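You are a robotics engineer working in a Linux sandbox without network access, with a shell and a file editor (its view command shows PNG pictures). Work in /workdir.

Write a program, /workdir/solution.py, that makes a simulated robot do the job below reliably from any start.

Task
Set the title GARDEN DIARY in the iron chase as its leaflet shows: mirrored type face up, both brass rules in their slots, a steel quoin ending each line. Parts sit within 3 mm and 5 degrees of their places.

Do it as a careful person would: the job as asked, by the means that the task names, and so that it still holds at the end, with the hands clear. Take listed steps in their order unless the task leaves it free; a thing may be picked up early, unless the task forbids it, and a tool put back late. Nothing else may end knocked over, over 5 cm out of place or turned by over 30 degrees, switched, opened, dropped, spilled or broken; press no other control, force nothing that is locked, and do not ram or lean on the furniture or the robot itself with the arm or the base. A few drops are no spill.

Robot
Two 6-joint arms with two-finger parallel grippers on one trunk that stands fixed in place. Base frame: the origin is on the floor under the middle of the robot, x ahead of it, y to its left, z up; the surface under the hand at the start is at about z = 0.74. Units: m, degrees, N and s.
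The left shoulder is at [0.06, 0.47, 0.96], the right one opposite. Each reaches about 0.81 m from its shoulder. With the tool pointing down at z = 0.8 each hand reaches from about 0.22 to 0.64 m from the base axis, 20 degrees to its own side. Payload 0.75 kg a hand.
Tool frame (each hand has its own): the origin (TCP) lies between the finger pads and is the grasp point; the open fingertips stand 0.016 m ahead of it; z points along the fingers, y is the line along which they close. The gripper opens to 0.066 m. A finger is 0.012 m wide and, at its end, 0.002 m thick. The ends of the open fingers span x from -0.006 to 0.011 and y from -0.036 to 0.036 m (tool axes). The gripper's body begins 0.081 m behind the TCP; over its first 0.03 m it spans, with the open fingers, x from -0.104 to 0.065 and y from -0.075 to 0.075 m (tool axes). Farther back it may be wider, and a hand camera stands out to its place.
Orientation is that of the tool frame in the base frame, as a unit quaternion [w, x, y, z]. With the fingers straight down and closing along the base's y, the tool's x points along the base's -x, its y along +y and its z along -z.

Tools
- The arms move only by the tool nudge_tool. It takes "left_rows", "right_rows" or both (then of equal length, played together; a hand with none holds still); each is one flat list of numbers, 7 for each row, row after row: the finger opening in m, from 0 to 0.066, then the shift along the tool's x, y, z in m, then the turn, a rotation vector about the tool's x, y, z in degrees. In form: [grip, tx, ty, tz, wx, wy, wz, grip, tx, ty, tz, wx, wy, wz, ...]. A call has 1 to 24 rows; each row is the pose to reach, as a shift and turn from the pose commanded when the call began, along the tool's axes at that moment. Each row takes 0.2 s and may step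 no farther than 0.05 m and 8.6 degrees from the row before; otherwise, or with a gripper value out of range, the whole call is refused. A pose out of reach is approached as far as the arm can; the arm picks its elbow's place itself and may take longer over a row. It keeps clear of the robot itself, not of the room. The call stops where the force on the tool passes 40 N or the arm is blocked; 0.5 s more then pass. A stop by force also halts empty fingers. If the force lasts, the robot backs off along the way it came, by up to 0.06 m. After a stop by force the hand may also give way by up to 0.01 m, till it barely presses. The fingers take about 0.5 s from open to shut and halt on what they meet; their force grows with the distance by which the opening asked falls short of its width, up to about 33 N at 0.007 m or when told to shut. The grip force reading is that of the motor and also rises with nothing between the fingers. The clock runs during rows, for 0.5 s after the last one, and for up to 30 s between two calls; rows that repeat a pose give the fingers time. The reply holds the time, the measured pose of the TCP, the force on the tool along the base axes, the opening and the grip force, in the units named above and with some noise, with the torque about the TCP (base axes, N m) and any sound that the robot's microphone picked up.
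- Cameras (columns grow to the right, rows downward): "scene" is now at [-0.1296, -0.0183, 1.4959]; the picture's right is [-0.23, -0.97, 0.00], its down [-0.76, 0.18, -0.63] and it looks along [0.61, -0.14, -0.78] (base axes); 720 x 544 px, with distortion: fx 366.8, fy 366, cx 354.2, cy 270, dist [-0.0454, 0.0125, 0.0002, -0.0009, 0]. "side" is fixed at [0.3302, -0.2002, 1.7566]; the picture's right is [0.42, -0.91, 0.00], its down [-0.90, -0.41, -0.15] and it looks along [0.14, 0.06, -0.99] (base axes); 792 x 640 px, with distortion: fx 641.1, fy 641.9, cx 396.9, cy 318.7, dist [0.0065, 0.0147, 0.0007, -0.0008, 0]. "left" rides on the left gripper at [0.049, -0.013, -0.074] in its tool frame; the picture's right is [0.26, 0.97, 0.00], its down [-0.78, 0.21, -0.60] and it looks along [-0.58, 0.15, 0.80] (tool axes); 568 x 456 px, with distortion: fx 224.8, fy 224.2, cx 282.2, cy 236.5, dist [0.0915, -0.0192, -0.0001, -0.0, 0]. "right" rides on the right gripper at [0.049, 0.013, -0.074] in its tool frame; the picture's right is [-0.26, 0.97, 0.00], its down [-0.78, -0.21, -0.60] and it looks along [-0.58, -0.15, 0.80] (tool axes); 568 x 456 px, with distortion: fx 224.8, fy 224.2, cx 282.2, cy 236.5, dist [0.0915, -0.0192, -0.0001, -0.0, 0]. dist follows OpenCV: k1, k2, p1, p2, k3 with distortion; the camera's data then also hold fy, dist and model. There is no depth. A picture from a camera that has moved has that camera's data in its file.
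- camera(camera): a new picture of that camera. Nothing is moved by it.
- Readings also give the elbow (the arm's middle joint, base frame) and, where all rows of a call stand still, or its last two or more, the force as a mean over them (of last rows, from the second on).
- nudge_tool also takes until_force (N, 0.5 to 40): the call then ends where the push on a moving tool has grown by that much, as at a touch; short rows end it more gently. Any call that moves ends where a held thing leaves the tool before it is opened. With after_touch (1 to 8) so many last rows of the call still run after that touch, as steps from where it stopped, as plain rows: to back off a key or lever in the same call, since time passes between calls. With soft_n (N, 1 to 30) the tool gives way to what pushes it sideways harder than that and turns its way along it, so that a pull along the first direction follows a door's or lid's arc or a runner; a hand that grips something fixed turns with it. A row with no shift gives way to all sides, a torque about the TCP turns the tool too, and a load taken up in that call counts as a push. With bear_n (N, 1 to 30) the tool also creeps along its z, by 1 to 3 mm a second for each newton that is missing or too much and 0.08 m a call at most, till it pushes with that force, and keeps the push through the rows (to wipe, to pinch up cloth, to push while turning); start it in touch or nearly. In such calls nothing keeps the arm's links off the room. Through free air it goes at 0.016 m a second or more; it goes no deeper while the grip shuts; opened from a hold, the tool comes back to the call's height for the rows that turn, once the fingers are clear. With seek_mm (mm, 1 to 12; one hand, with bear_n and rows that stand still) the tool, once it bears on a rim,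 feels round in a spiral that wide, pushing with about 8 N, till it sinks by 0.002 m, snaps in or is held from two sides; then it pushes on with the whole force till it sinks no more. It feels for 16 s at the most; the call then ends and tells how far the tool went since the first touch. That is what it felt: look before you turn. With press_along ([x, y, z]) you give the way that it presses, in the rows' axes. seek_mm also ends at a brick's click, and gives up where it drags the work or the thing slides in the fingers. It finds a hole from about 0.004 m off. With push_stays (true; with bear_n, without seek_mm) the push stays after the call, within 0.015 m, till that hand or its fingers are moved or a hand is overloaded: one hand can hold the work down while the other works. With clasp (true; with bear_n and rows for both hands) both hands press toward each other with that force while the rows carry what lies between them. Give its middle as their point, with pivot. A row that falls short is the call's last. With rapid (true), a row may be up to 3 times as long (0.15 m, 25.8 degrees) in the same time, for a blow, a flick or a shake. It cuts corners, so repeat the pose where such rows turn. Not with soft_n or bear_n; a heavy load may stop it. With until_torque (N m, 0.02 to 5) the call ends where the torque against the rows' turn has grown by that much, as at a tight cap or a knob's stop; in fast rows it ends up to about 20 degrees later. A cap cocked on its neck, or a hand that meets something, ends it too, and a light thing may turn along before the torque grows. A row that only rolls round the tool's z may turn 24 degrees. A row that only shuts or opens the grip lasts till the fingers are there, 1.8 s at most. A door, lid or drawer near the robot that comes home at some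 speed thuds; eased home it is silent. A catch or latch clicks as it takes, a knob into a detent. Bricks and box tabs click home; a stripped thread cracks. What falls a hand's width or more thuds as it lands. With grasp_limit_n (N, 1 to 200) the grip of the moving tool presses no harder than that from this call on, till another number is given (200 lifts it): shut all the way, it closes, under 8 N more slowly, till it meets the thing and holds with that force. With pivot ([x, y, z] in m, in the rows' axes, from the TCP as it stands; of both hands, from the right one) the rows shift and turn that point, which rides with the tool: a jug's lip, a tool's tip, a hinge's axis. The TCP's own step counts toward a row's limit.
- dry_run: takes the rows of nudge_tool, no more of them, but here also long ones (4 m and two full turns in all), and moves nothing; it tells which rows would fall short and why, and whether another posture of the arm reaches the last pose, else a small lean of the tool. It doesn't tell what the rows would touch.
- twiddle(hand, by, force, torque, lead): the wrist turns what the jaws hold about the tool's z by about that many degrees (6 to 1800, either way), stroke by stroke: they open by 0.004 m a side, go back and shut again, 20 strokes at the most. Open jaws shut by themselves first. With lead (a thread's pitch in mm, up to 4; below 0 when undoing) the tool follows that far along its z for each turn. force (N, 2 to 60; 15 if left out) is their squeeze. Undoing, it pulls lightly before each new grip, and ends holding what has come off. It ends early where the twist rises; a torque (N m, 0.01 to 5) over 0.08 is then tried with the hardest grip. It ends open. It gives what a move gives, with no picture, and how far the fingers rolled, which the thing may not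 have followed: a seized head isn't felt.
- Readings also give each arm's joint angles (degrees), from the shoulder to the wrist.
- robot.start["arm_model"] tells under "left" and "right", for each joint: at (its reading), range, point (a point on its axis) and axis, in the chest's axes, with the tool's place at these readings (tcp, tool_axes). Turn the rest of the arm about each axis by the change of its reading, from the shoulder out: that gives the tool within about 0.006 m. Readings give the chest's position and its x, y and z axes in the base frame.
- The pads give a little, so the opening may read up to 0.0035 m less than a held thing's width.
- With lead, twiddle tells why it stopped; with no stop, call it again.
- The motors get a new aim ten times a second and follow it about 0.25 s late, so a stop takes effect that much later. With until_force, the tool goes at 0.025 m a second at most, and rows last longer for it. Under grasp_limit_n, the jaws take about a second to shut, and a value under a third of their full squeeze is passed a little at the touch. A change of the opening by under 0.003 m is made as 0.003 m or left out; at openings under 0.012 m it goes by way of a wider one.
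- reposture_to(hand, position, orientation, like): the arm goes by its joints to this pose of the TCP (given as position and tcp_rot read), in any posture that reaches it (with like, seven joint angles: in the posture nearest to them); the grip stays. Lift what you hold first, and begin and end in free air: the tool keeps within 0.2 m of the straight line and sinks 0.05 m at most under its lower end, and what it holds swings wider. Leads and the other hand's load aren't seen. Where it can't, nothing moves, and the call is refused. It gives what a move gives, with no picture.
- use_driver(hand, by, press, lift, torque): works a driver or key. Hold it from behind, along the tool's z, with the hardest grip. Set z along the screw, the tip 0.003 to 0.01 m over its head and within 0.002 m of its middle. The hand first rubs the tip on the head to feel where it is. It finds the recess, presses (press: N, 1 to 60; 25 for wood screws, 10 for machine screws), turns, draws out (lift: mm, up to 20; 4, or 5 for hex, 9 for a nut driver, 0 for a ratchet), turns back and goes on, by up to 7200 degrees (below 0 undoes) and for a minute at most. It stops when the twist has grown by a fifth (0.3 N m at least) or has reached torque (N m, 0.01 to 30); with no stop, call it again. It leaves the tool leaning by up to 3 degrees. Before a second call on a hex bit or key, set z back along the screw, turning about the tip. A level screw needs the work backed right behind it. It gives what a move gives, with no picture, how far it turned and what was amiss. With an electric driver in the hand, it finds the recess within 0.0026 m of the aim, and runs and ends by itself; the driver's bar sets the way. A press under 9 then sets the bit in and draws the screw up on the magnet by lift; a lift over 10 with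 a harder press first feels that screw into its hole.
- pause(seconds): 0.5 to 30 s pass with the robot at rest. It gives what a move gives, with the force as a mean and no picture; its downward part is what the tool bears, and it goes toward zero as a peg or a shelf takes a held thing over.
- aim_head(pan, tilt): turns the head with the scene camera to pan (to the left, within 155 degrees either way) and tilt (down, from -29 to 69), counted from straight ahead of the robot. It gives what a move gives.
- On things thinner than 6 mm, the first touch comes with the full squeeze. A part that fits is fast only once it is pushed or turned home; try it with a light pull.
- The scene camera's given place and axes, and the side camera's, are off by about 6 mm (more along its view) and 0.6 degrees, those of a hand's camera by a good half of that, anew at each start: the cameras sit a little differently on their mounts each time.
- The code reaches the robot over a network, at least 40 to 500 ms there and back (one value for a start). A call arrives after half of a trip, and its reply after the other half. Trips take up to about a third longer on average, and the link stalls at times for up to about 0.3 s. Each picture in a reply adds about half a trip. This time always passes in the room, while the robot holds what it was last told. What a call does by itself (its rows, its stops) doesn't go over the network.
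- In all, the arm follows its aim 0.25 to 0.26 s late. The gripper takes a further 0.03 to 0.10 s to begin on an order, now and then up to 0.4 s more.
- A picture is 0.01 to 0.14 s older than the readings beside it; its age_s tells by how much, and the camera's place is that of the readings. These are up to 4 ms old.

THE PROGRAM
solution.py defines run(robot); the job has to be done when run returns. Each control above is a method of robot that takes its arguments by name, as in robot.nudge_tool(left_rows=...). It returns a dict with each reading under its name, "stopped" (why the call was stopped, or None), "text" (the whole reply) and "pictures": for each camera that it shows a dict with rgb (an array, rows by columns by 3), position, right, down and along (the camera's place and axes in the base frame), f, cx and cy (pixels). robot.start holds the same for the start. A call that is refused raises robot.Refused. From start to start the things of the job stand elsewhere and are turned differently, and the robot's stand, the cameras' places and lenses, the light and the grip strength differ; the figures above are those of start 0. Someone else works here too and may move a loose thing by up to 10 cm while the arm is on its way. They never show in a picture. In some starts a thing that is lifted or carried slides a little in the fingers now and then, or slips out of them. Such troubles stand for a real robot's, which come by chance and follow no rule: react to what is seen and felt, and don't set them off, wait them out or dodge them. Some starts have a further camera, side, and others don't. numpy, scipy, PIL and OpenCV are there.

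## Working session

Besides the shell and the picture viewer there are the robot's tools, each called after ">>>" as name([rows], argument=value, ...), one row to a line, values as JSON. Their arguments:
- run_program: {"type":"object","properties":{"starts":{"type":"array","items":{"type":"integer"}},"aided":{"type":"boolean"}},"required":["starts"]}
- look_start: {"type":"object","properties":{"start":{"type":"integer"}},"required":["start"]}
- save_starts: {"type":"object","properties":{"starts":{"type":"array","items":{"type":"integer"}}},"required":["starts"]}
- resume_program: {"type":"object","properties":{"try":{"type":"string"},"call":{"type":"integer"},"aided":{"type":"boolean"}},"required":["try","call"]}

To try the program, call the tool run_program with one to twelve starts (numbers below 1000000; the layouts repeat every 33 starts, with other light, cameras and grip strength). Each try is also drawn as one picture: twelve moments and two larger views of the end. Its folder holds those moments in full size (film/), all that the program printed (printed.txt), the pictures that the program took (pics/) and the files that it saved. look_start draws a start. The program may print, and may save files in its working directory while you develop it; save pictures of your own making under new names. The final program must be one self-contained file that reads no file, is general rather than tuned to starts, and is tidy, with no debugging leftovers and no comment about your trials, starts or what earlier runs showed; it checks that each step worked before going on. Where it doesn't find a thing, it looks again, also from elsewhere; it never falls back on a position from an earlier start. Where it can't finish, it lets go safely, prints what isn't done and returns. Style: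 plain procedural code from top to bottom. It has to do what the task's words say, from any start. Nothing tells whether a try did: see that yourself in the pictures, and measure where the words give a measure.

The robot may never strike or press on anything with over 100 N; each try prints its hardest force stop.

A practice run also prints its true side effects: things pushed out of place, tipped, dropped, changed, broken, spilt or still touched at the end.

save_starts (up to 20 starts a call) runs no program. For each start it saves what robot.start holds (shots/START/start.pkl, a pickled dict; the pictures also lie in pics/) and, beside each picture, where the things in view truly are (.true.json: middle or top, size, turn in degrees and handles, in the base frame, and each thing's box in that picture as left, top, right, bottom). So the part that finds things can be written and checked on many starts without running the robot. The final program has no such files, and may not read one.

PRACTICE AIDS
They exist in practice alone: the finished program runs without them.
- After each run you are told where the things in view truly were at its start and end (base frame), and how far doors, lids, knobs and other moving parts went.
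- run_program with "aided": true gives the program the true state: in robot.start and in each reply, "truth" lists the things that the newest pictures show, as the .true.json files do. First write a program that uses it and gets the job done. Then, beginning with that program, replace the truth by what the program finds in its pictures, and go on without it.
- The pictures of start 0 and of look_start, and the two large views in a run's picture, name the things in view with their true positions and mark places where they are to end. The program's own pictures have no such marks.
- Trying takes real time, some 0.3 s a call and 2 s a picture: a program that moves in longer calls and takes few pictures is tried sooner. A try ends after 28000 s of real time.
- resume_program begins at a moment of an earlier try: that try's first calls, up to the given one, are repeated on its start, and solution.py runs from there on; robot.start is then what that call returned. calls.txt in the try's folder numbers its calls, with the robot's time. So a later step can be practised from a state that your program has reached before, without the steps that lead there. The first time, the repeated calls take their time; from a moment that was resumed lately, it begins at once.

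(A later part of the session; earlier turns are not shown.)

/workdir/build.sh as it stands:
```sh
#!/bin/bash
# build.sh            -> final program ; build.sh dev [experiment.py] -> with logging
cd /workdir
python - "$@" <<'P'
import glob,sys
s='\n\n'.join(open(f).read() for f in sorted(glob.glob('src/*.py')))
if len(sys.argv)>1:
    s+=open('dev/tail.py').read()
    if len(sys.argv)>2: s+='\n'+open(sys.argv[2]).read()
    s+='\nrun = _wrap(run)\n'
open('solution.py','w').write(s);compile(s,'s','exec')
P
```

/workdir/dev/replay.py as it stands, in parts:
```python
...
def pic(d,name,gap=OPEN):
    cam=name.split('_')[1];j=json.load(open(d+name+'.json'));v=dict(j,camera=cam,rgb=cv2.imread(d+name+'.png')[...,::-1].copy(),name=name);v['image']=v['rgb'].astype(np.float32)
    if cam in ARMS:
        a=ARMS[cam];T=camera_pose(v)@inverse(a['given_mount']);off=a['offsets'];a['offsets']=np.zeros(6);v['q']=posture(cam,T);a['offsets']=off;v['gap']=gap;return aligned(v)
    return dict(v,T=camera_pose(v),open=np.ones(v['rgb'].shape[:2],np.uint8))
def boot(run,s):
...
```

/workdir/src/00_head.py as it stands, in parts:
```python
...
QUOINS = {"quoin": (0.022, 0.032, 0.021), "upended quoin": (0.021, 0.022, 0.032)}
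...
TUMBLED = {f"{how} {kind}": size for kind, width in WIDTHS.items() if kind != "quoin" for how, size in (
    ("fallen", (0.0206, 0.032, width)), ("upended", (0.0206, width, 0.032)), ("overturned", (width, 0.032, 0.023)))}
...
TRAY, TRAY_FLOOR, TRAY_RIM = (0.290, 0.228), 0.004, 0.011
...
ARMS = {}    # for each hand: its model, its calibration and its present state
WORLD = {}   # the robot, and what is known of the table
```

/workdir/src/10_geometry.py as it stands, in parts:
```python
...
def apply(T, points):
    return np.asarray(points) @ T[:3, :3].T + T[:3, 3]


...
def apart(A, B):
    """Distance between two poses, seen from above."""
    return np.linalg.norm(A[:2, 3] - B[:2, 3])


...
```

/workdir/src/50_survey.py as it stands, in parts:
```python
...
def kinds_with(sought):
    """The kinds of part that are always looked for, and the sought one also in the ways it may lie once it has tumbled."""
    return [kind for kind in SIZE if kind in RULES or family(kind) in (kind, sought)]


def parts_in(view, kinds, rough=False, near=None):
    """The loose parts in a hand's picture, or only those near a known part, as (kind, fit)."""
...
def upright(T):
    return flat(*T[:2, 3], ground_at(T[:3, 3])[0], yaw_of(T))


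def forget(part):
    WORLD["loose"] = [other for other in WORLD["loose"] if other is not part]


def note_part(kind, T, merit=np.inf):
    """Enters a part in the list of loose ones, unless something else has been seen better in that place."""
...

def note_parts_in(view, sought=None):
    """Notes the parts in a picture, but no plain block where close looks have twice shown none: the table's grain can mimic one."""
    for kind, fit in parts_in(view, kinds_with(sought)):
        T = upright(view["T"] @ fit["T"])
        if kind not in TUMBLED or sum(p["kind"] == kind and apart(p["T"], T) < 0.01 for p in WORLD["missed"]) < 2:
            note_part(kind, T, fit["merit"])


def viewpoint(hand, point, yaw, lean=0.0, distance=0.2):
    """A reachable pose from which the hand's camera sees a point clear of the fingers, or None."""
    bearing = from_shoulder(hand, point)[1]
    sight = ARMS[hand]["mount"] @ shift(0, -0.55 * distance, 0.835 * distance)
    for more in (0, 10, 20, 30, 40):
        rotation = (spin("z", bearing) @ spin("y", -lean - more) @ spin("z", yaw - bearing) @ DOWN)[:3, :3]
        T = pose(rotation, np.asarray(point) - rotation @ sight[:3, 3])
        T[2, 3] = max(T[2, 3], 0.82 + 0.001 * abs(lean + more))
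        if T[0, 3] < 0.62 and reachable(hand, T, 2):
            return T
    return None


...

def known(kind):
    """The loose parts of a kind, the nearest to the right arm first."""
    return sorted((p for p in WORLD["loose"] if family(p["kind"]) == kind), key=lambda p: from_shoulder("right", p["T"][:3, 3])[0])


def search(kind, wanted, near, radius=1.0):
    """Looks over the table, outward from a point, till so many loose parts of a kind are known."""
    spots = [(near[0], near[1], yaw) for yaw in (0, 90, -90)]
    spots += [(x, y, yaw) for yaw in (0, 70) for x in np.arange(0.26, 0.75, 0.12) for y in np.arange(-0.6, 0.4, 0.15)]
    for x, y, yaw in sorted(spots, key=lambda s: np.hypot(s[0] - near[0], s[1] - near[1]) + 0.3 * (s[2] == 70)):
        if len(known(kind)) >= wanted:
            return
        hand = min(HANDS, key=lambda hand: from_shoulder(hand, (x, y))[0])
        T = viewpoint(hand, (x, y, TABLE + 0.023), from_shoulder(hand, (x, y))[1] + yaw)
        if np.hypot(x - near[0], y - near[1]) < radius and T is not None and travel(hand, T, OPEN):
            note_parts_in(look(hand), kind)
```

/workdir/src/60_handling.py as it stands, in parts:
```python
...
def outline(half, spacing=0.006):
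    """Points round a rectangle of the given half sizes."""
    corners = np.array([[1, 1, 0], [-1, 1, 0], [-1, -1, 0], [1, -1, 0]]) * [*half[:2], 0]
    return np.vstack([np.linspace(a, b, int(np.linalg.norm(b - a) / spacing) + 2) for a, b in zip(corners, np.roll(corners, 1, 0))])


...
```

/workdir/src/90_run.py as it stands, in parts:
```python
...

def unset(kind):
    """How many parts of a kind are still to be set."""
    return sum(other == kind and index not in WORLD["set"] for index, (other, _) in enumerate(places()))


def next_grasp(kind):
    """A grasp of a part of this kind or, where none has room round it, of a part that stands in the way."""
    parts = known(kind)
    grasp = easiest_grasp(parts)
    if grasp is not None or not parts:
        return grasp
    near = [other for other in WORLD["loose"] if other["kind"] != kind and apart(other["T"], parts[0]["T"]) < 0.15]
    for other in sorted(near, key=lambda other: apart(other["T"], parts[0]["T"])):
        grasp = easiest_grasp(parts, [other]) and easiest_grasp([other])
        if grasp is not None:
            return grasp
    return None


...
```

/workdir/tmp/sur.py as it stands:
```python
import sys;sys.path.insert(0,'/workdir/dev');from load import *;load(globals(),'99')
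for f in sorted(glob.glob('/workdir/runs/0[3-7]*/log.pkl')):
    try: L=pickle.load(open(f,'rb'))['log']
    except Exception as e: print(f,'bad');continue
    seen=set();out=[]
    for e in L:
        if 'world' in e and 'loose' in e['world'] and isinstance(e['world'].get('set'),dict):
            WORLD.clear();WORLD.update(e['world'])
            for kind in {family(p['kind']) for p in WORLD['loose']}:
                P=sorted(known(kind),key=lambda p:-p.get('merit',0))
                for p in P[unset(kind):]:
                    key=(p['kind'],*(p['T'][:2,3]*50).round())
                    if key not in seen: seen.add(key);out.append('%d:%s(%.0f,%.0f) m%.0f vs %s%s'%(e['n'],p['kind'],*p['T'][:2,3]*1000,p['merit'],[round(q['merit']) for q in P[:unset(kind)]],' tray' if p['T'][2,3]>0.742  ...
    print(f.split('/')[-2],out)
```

View /workdir/tmp/a.png

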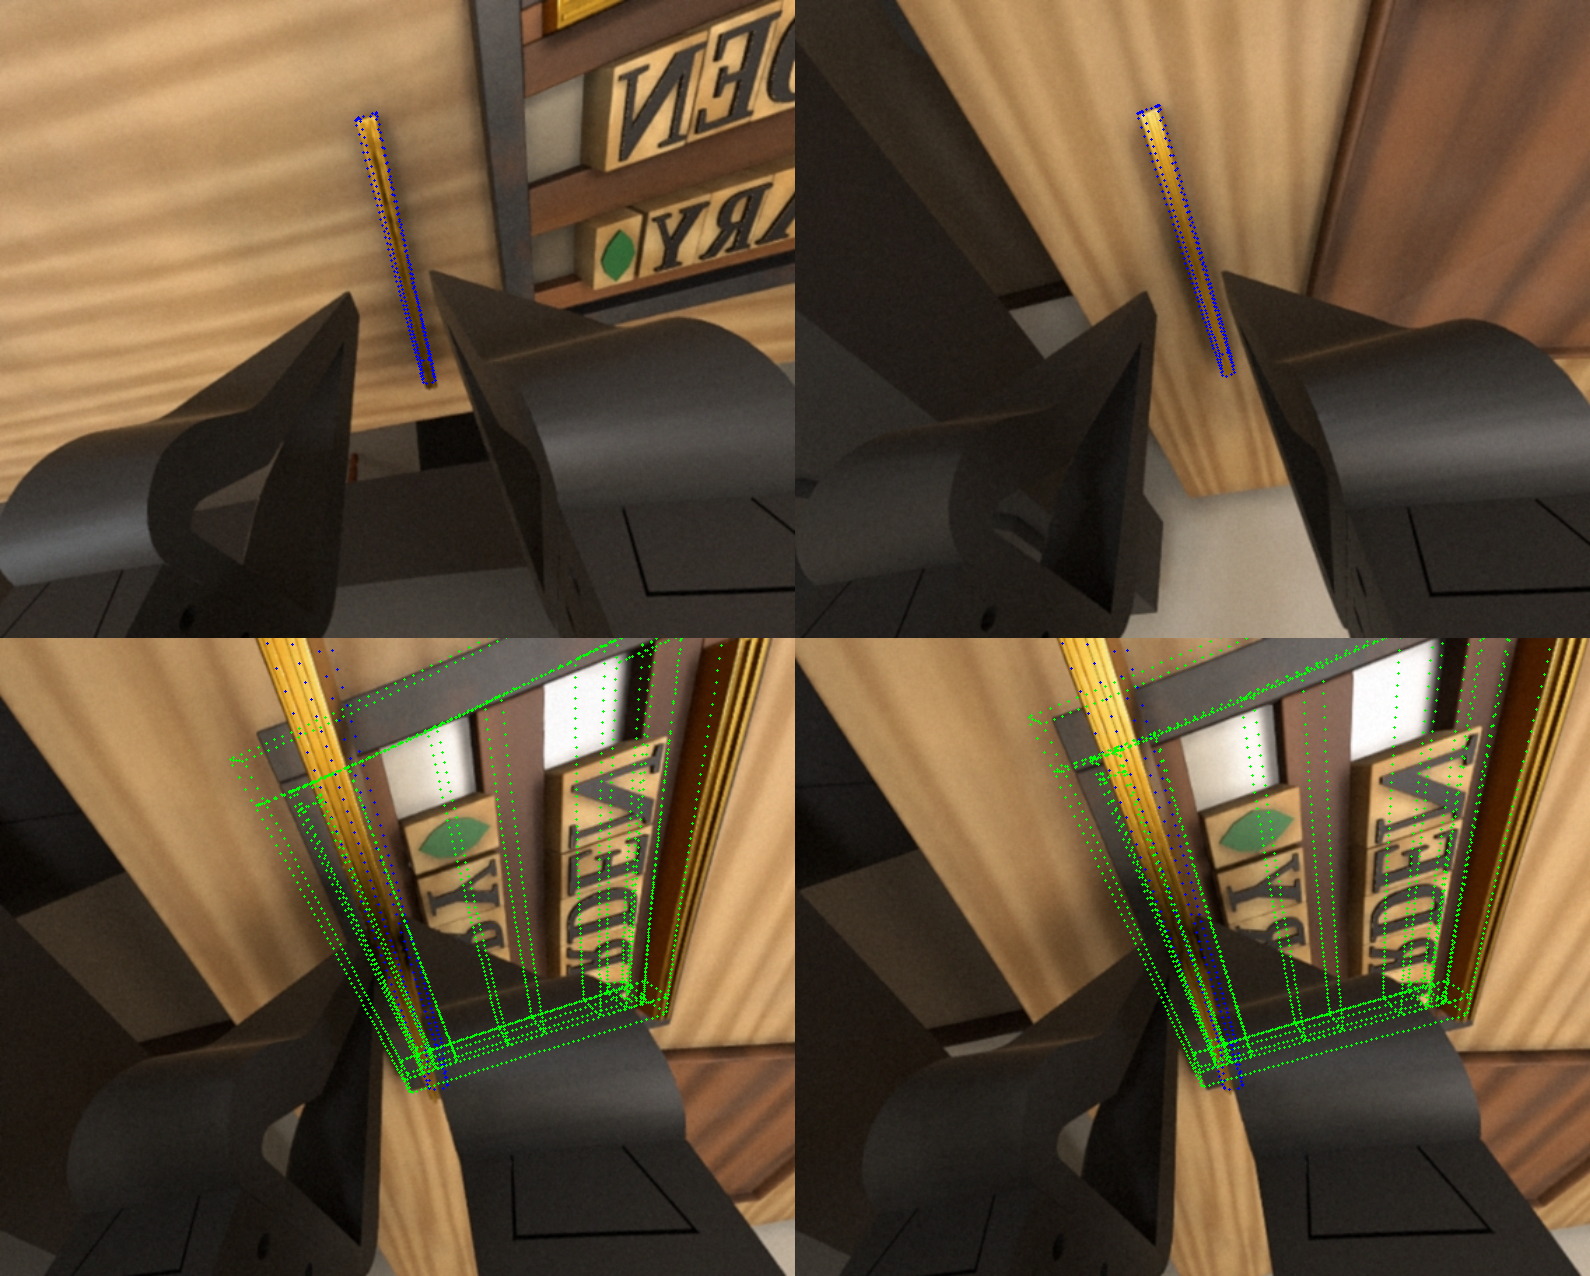

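```bash
cd /workdir && export OPENBLAS_NUM_THREADS=1; sed -i "s/WORLD.clear();WORLD.update(e\['world'\])/WORLD.clear();WORLD.update(e['world']);ARMS.update(e['arms'])/" tmp/sur.py; python tmp/sur.py | cut -c1-400
```

```text
030_start200 []
030_start201 []
030_start206 []
030_start208 ['36:quoin(598,-28) m22 vs [88, 71]', '36:quoin(631,277) m20 vs [88, 71] tray']
032_start203 ['52:quoin(464,-97) m16 vs [78, 71]']
034_start255 []
035_start265 []
043_start279 []
045_start400 []
045_start401 []
045_start404 []
045_start408 []
052_start441 []
053_start441 []
054_start441 []
055_start441 []
058_start432 ['351:quoin(616,-14) m26 vs [71, 68]']
059_start441 []
060_start440 []
061_start441 []
065_start459 []
066_start459 []
067_start458 ['355:quoin(428,-230) m21 vs [81, 75]', '369:quoin(519,205) m28 vs [81, 75] tray']
068_start458 ['355:quoin(428,-230) m21 vs [81, 75]', '369:quoin(490,200) m24 vs [81, 75] tray', '383:quoin(485,175) m24 vs [91, 75] tray', '404:quoin(486,221) m26 vs [91, 75] tray', '411:quoin(483,230) m47 vs [91, 75] tray', '439:quoin(414,89) m72 vs [91, 75] tray']
069_start459 []
071_start459 []
072_start459 []
073_start459 []
074_start441 []
075_start432 ['351:quoin(616,-14) m26 vs [71, 68]']
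076_start462 []
076_start464 []
076_start466 []
076_start470 []
```

```bash
cd /workdir && export OPENBLAS_NUM_THREADS=1; python - <<'EOF'
f='src/50_survey.py';s=open(f).read()
a=s.index('def note_parts_in(');b=s.index('def viewpoint(')
s=s[:a]+'''def note_parts_in(view, sought=None):
    """Notes the parts in a picture, with care about plain blocks, which grain and glare can mimic.

    None is noted beyond the left tray, where other work lies, nor a wooden one where close looks have twice shown none.
    A faintly seen quoin is dropped once enough others are known."""
    border = apply(WORLD["trays"]["left"], outline(np.array(TRAY) / 2))[:, 1].max() + 0.03
    for kind, fit in parts_in(view, kinds_with(sought)):
        T = upright(view["T"] @ fit["T"])
        foreign = (kind in QUOINS or kind in TUMBLED) and T[1, 3] > border
        refuted = kind in TUMBLED and sum(p["kind"] == kind and apart(p["T"], T) < 0.01 for p in WORLD["missed"]) >= 2
        if not (foreign or refuted):
            note_part(kind, T, fit["merit"])
    for surplus in sorted(known("quoin"), key=lambda part: -part["merit"])[unset("quoin"):]:
        if surplus["merit"] < 40:
            forget(surplus)


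'''+s[b:]
# unset() now belongs beside known()
g='src/90_run.py';r=open(g).read();a=r.index('def unset(');b=r.index('def next_grasp(');u=r[a:b];open(g,'w').write(r[:a]+r[b:])
a=s.index('def known(');b=s.index('def search(');k=s[a:b];s=s[:a]+s[b:]
a=s.index('def forget(');s=s[:a]+k+u+s[a:]
open(f,'w').write(s)
EOF
diff -r src tmp/src_076; cat > tmp/ph3.py <<'EOF'
exec(open('/workdir/dev/replay.py').read())
for s in map(int,sys.argv[1:]):
    ARMS.clear();WORLD.clear();d,names,S=boot('077',s)
    for n in S['left']+S['right']: note_parts_in(pic(d,n))
    show=lambda:[(p['kind'],(p['T'][:2,3]*1000).round().tolist(),round(p['merit'])) for p in known('quoin')]
    print(s,len(WORLD['loose']),show(),flush=True)
    if s==472:
        WORLD['loose']=[]
        for n in ['021_left','554_left','556_left','560_left']: note_parts_in(pic(d,n,0.045),'quoin')
        print('  with none known:',show())
EOF
(python tmp/ph3.py 472 473 474 475 476 477 & python tmp/ph3.py 478 479 480 481 482 483; wait)
```

```text
diff -r src/50_survey.py tmp/src_076/50_survey.py
133,142d132
< def known(kind):
<     """The loose parts of a kind, the nearest to the right arm first."""
<     return sorted((p for p in WORLD["loose"] if family(p["kind"]) == kind), key=lambda p: from_shoulder("right", p["T"][:3, 3])[0])
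< 
< 
< def unset(kind):
<     """How many parts of a kind are still to be set."""
<     return sum(other == kind and index not in WORLD["set"] for index, (other, _) in enumerate(places()))
< 
< 
162,166c152
<     """Notes the parts in a picture, with care about plain blocks, which grain and glare can mimic.
< 
<     None is noted beyond the left tray, where other work lies, nor a wooden one where close looks have twice shown none.
<     A faintly seen quoin is dropped once enough others are known."""
<     border = apply(WORLD["trays"]["left"], outline(np.array(TRAY) / 2))[:, 1].max() + 0.03
---
>     """Notes the parts in a picture, but no plain block where close looks have twice shown none: the table's grain can mimic one."""
169,171c155
<         foreign = (kind in QUOINS or kind in TUMBLED) and T[1, 3] > border
<         refuted = kind in TUMBLED and sum(p["kind"] == kind and apart(p["T"], T) < 0.01 for p in WORLD["missed"]) >= 2
<         if not (foreign or refuted):
---
>         if kind not in TUMBLED or sum(p["kind"] == kind and apart(p["T"], T) < 0.01 for p in WORLD["missed"]) < 2:
173,175d156
<     for surplus in sorted(known("quoin"), key=lambda part: -part["merit"])[unset("quoin"):]:
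<         if surplus["merit"] < 40:
<             forget(surplus)
238a220,224
> 
> 
> def known(kind):
>     """The loose parts of a kind, the nearest to the right arm first."""
>     return sorted((p for p in WORLD["loose"] if family(p["kind"]) == kind), key=lambda p: from_shoulder("right", p["T"][:3, 3])[0])
diff -r src/90_run.py tmp/src_076/90_run.py
2a3,7
> def unset(kind):
>     """How many parts of a kind are still to be set."""
>     return sum(other == kind and index not in WORLD["set"] for index, (other, _) in enumerate(places()))
> 
> 
478 17 [('quoin', [391.0, -322.0], 74), ('quoin', [473.0, 53.0], 75)]
472 17 [('quoin', [404.0, -276.0], 74), ('quoin', [564.0, 82.0], 75)]
479 17 [('quoin', [336.0, -379.0], 74), ('quoin', [524.0, 52.0], 70)]
  with none known: []
473 17 [('quoin', [394.0, -308.0], 71), ('quoin', [510.0, 87.0], 72)]
480 17 [('quoin', [384.0, -262.0], 71), ('quoin', [579.0, 69.0], 69)]
474 17 [('quoin', [471.0, -347.0], 74), ('quoin', [508.0, 66.0], 78)]
481 22 [('quoin', [449.0, -336.0], 75), ('quoin', [495.0, 73.0], 74), ('quoin', [513.0, 94.0], 61)]
475 17 [('quoin', [343.0, -372.0], 74), ('quoin', [454.0, 4.0], 91)]
482 17 [('quoin', [529.0, -261.0], 75), ('quoin', [582.0, 82.0], 71)]
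476 17 [('quoin', [463.0, -353.0], 69), ('quoin', [510.0, 53.0], 68)]
483 17 [('quoin', [457.0, -341.0], 74), ('quoin', [428.0, 52.0], 110)]
477 17 [('quoin', [409.0, -320.0], 91), ('quoin', [543.0, 56.0], 71)]
```

```bash
cd /workdir; cat > dev/rows.py <<'EOF'
# rows.py RUNNO start:a:b ... : one row of pictures per stretch
import sys,cv2,numpy as np,glob,os
rows=[];w=200;c=8
for arg in sys.argv[2:]:
    s,a,b=map(int,arg.split(':'));ims=[]
    for f in sorted(glob.glob('/workdir/runs/%s_start%d/pics/*t.png'%(sys.argv[1],s)),key=lambda f:int(os.path.basename(f).split('_')[0])):
        if a<=int(os.path.basename(f).split('_')[0])<=b:
            im=cv2.resize(cv2.imread(f),(w,w*4//5),interpolation=cv2.INTER_AREA);cv2.putText(im,'%d %s'%(s,os.path.basename(f)[:5]),(3,14),0,.45,(0,255,0),2);ims.append(im)
    while len(ims)%c: ims.append(ims[0]*0)
    rows+=[np.hstack(ims[k:k+c]) for k in range(0,len(ims),c)]
cv2.imwrite('/workdir/tmp/a.png',np.vstack(rows))
EOF
python dev/rows.py 077 473:435:470 475:115:160 475:335:365 476:355:395 476:455:500 476:505:545 477:95:125 478:430:465 480:390:435
```

```text
(no output)
```

View /workdir/tmp/a.png

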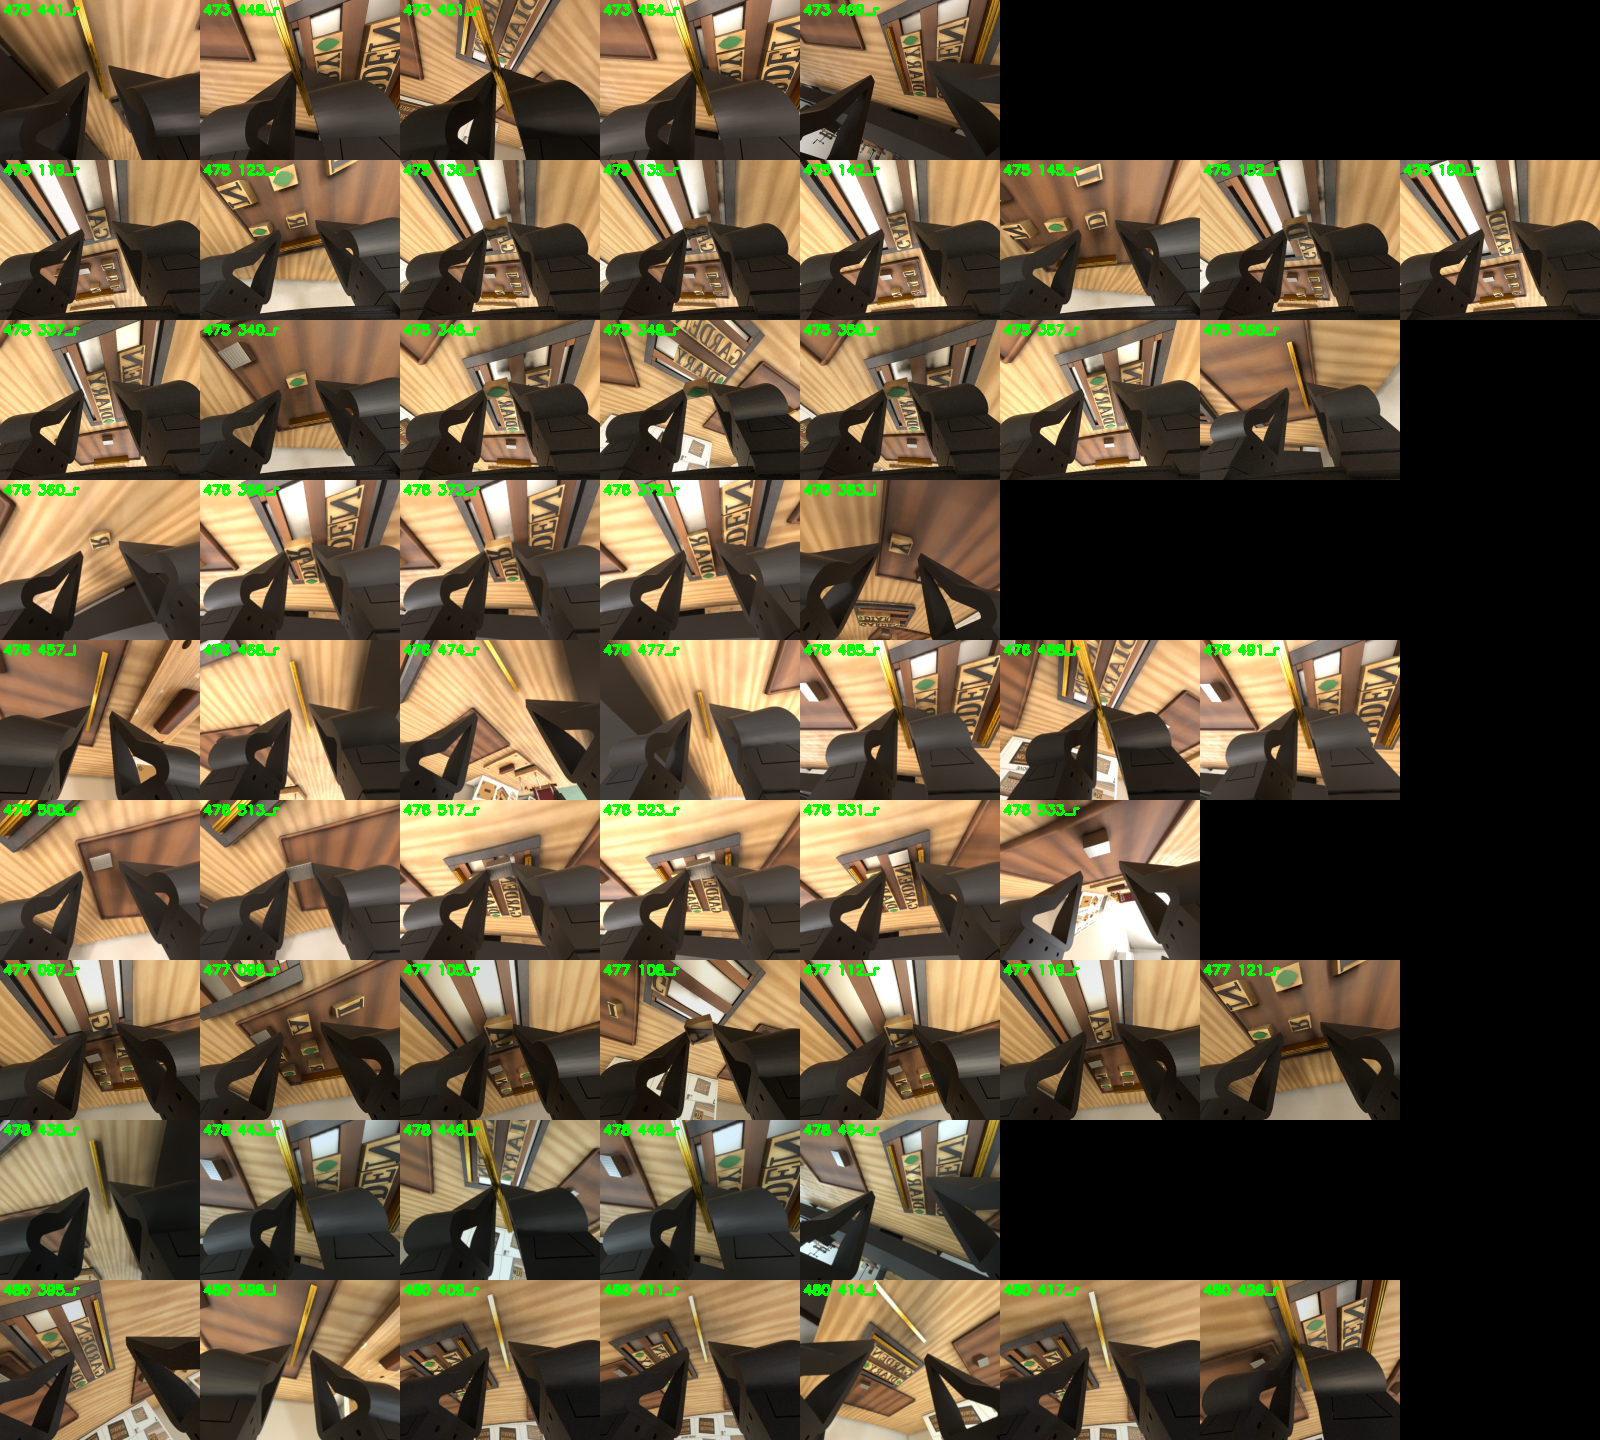

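```bash
cd /workdir && ./build.sh && cp solution.py tmp/final_078.py && rm -rf tmp/src_078 && cp -r src tmp/src_078 && wc -l solution.py && python -m pyflakes solution.py 2>&1 | head; grep -n -E "open\(|pickle|truth|print\(" solution.py; df -h /workdir | tail -1
```

```text
1864 solution.py
python3.13: No module named pyflakes
1858:        print(f"Stopped before the last check: {trouble}")
1862:        print("Not set, or not seen seated:", ", ".join(f"{places()[index][0]} (part {index + 1})" for index in undone))
1864:        print("All parts are set.")
/dev/vda        252G  4.1G   78G   6% /
```

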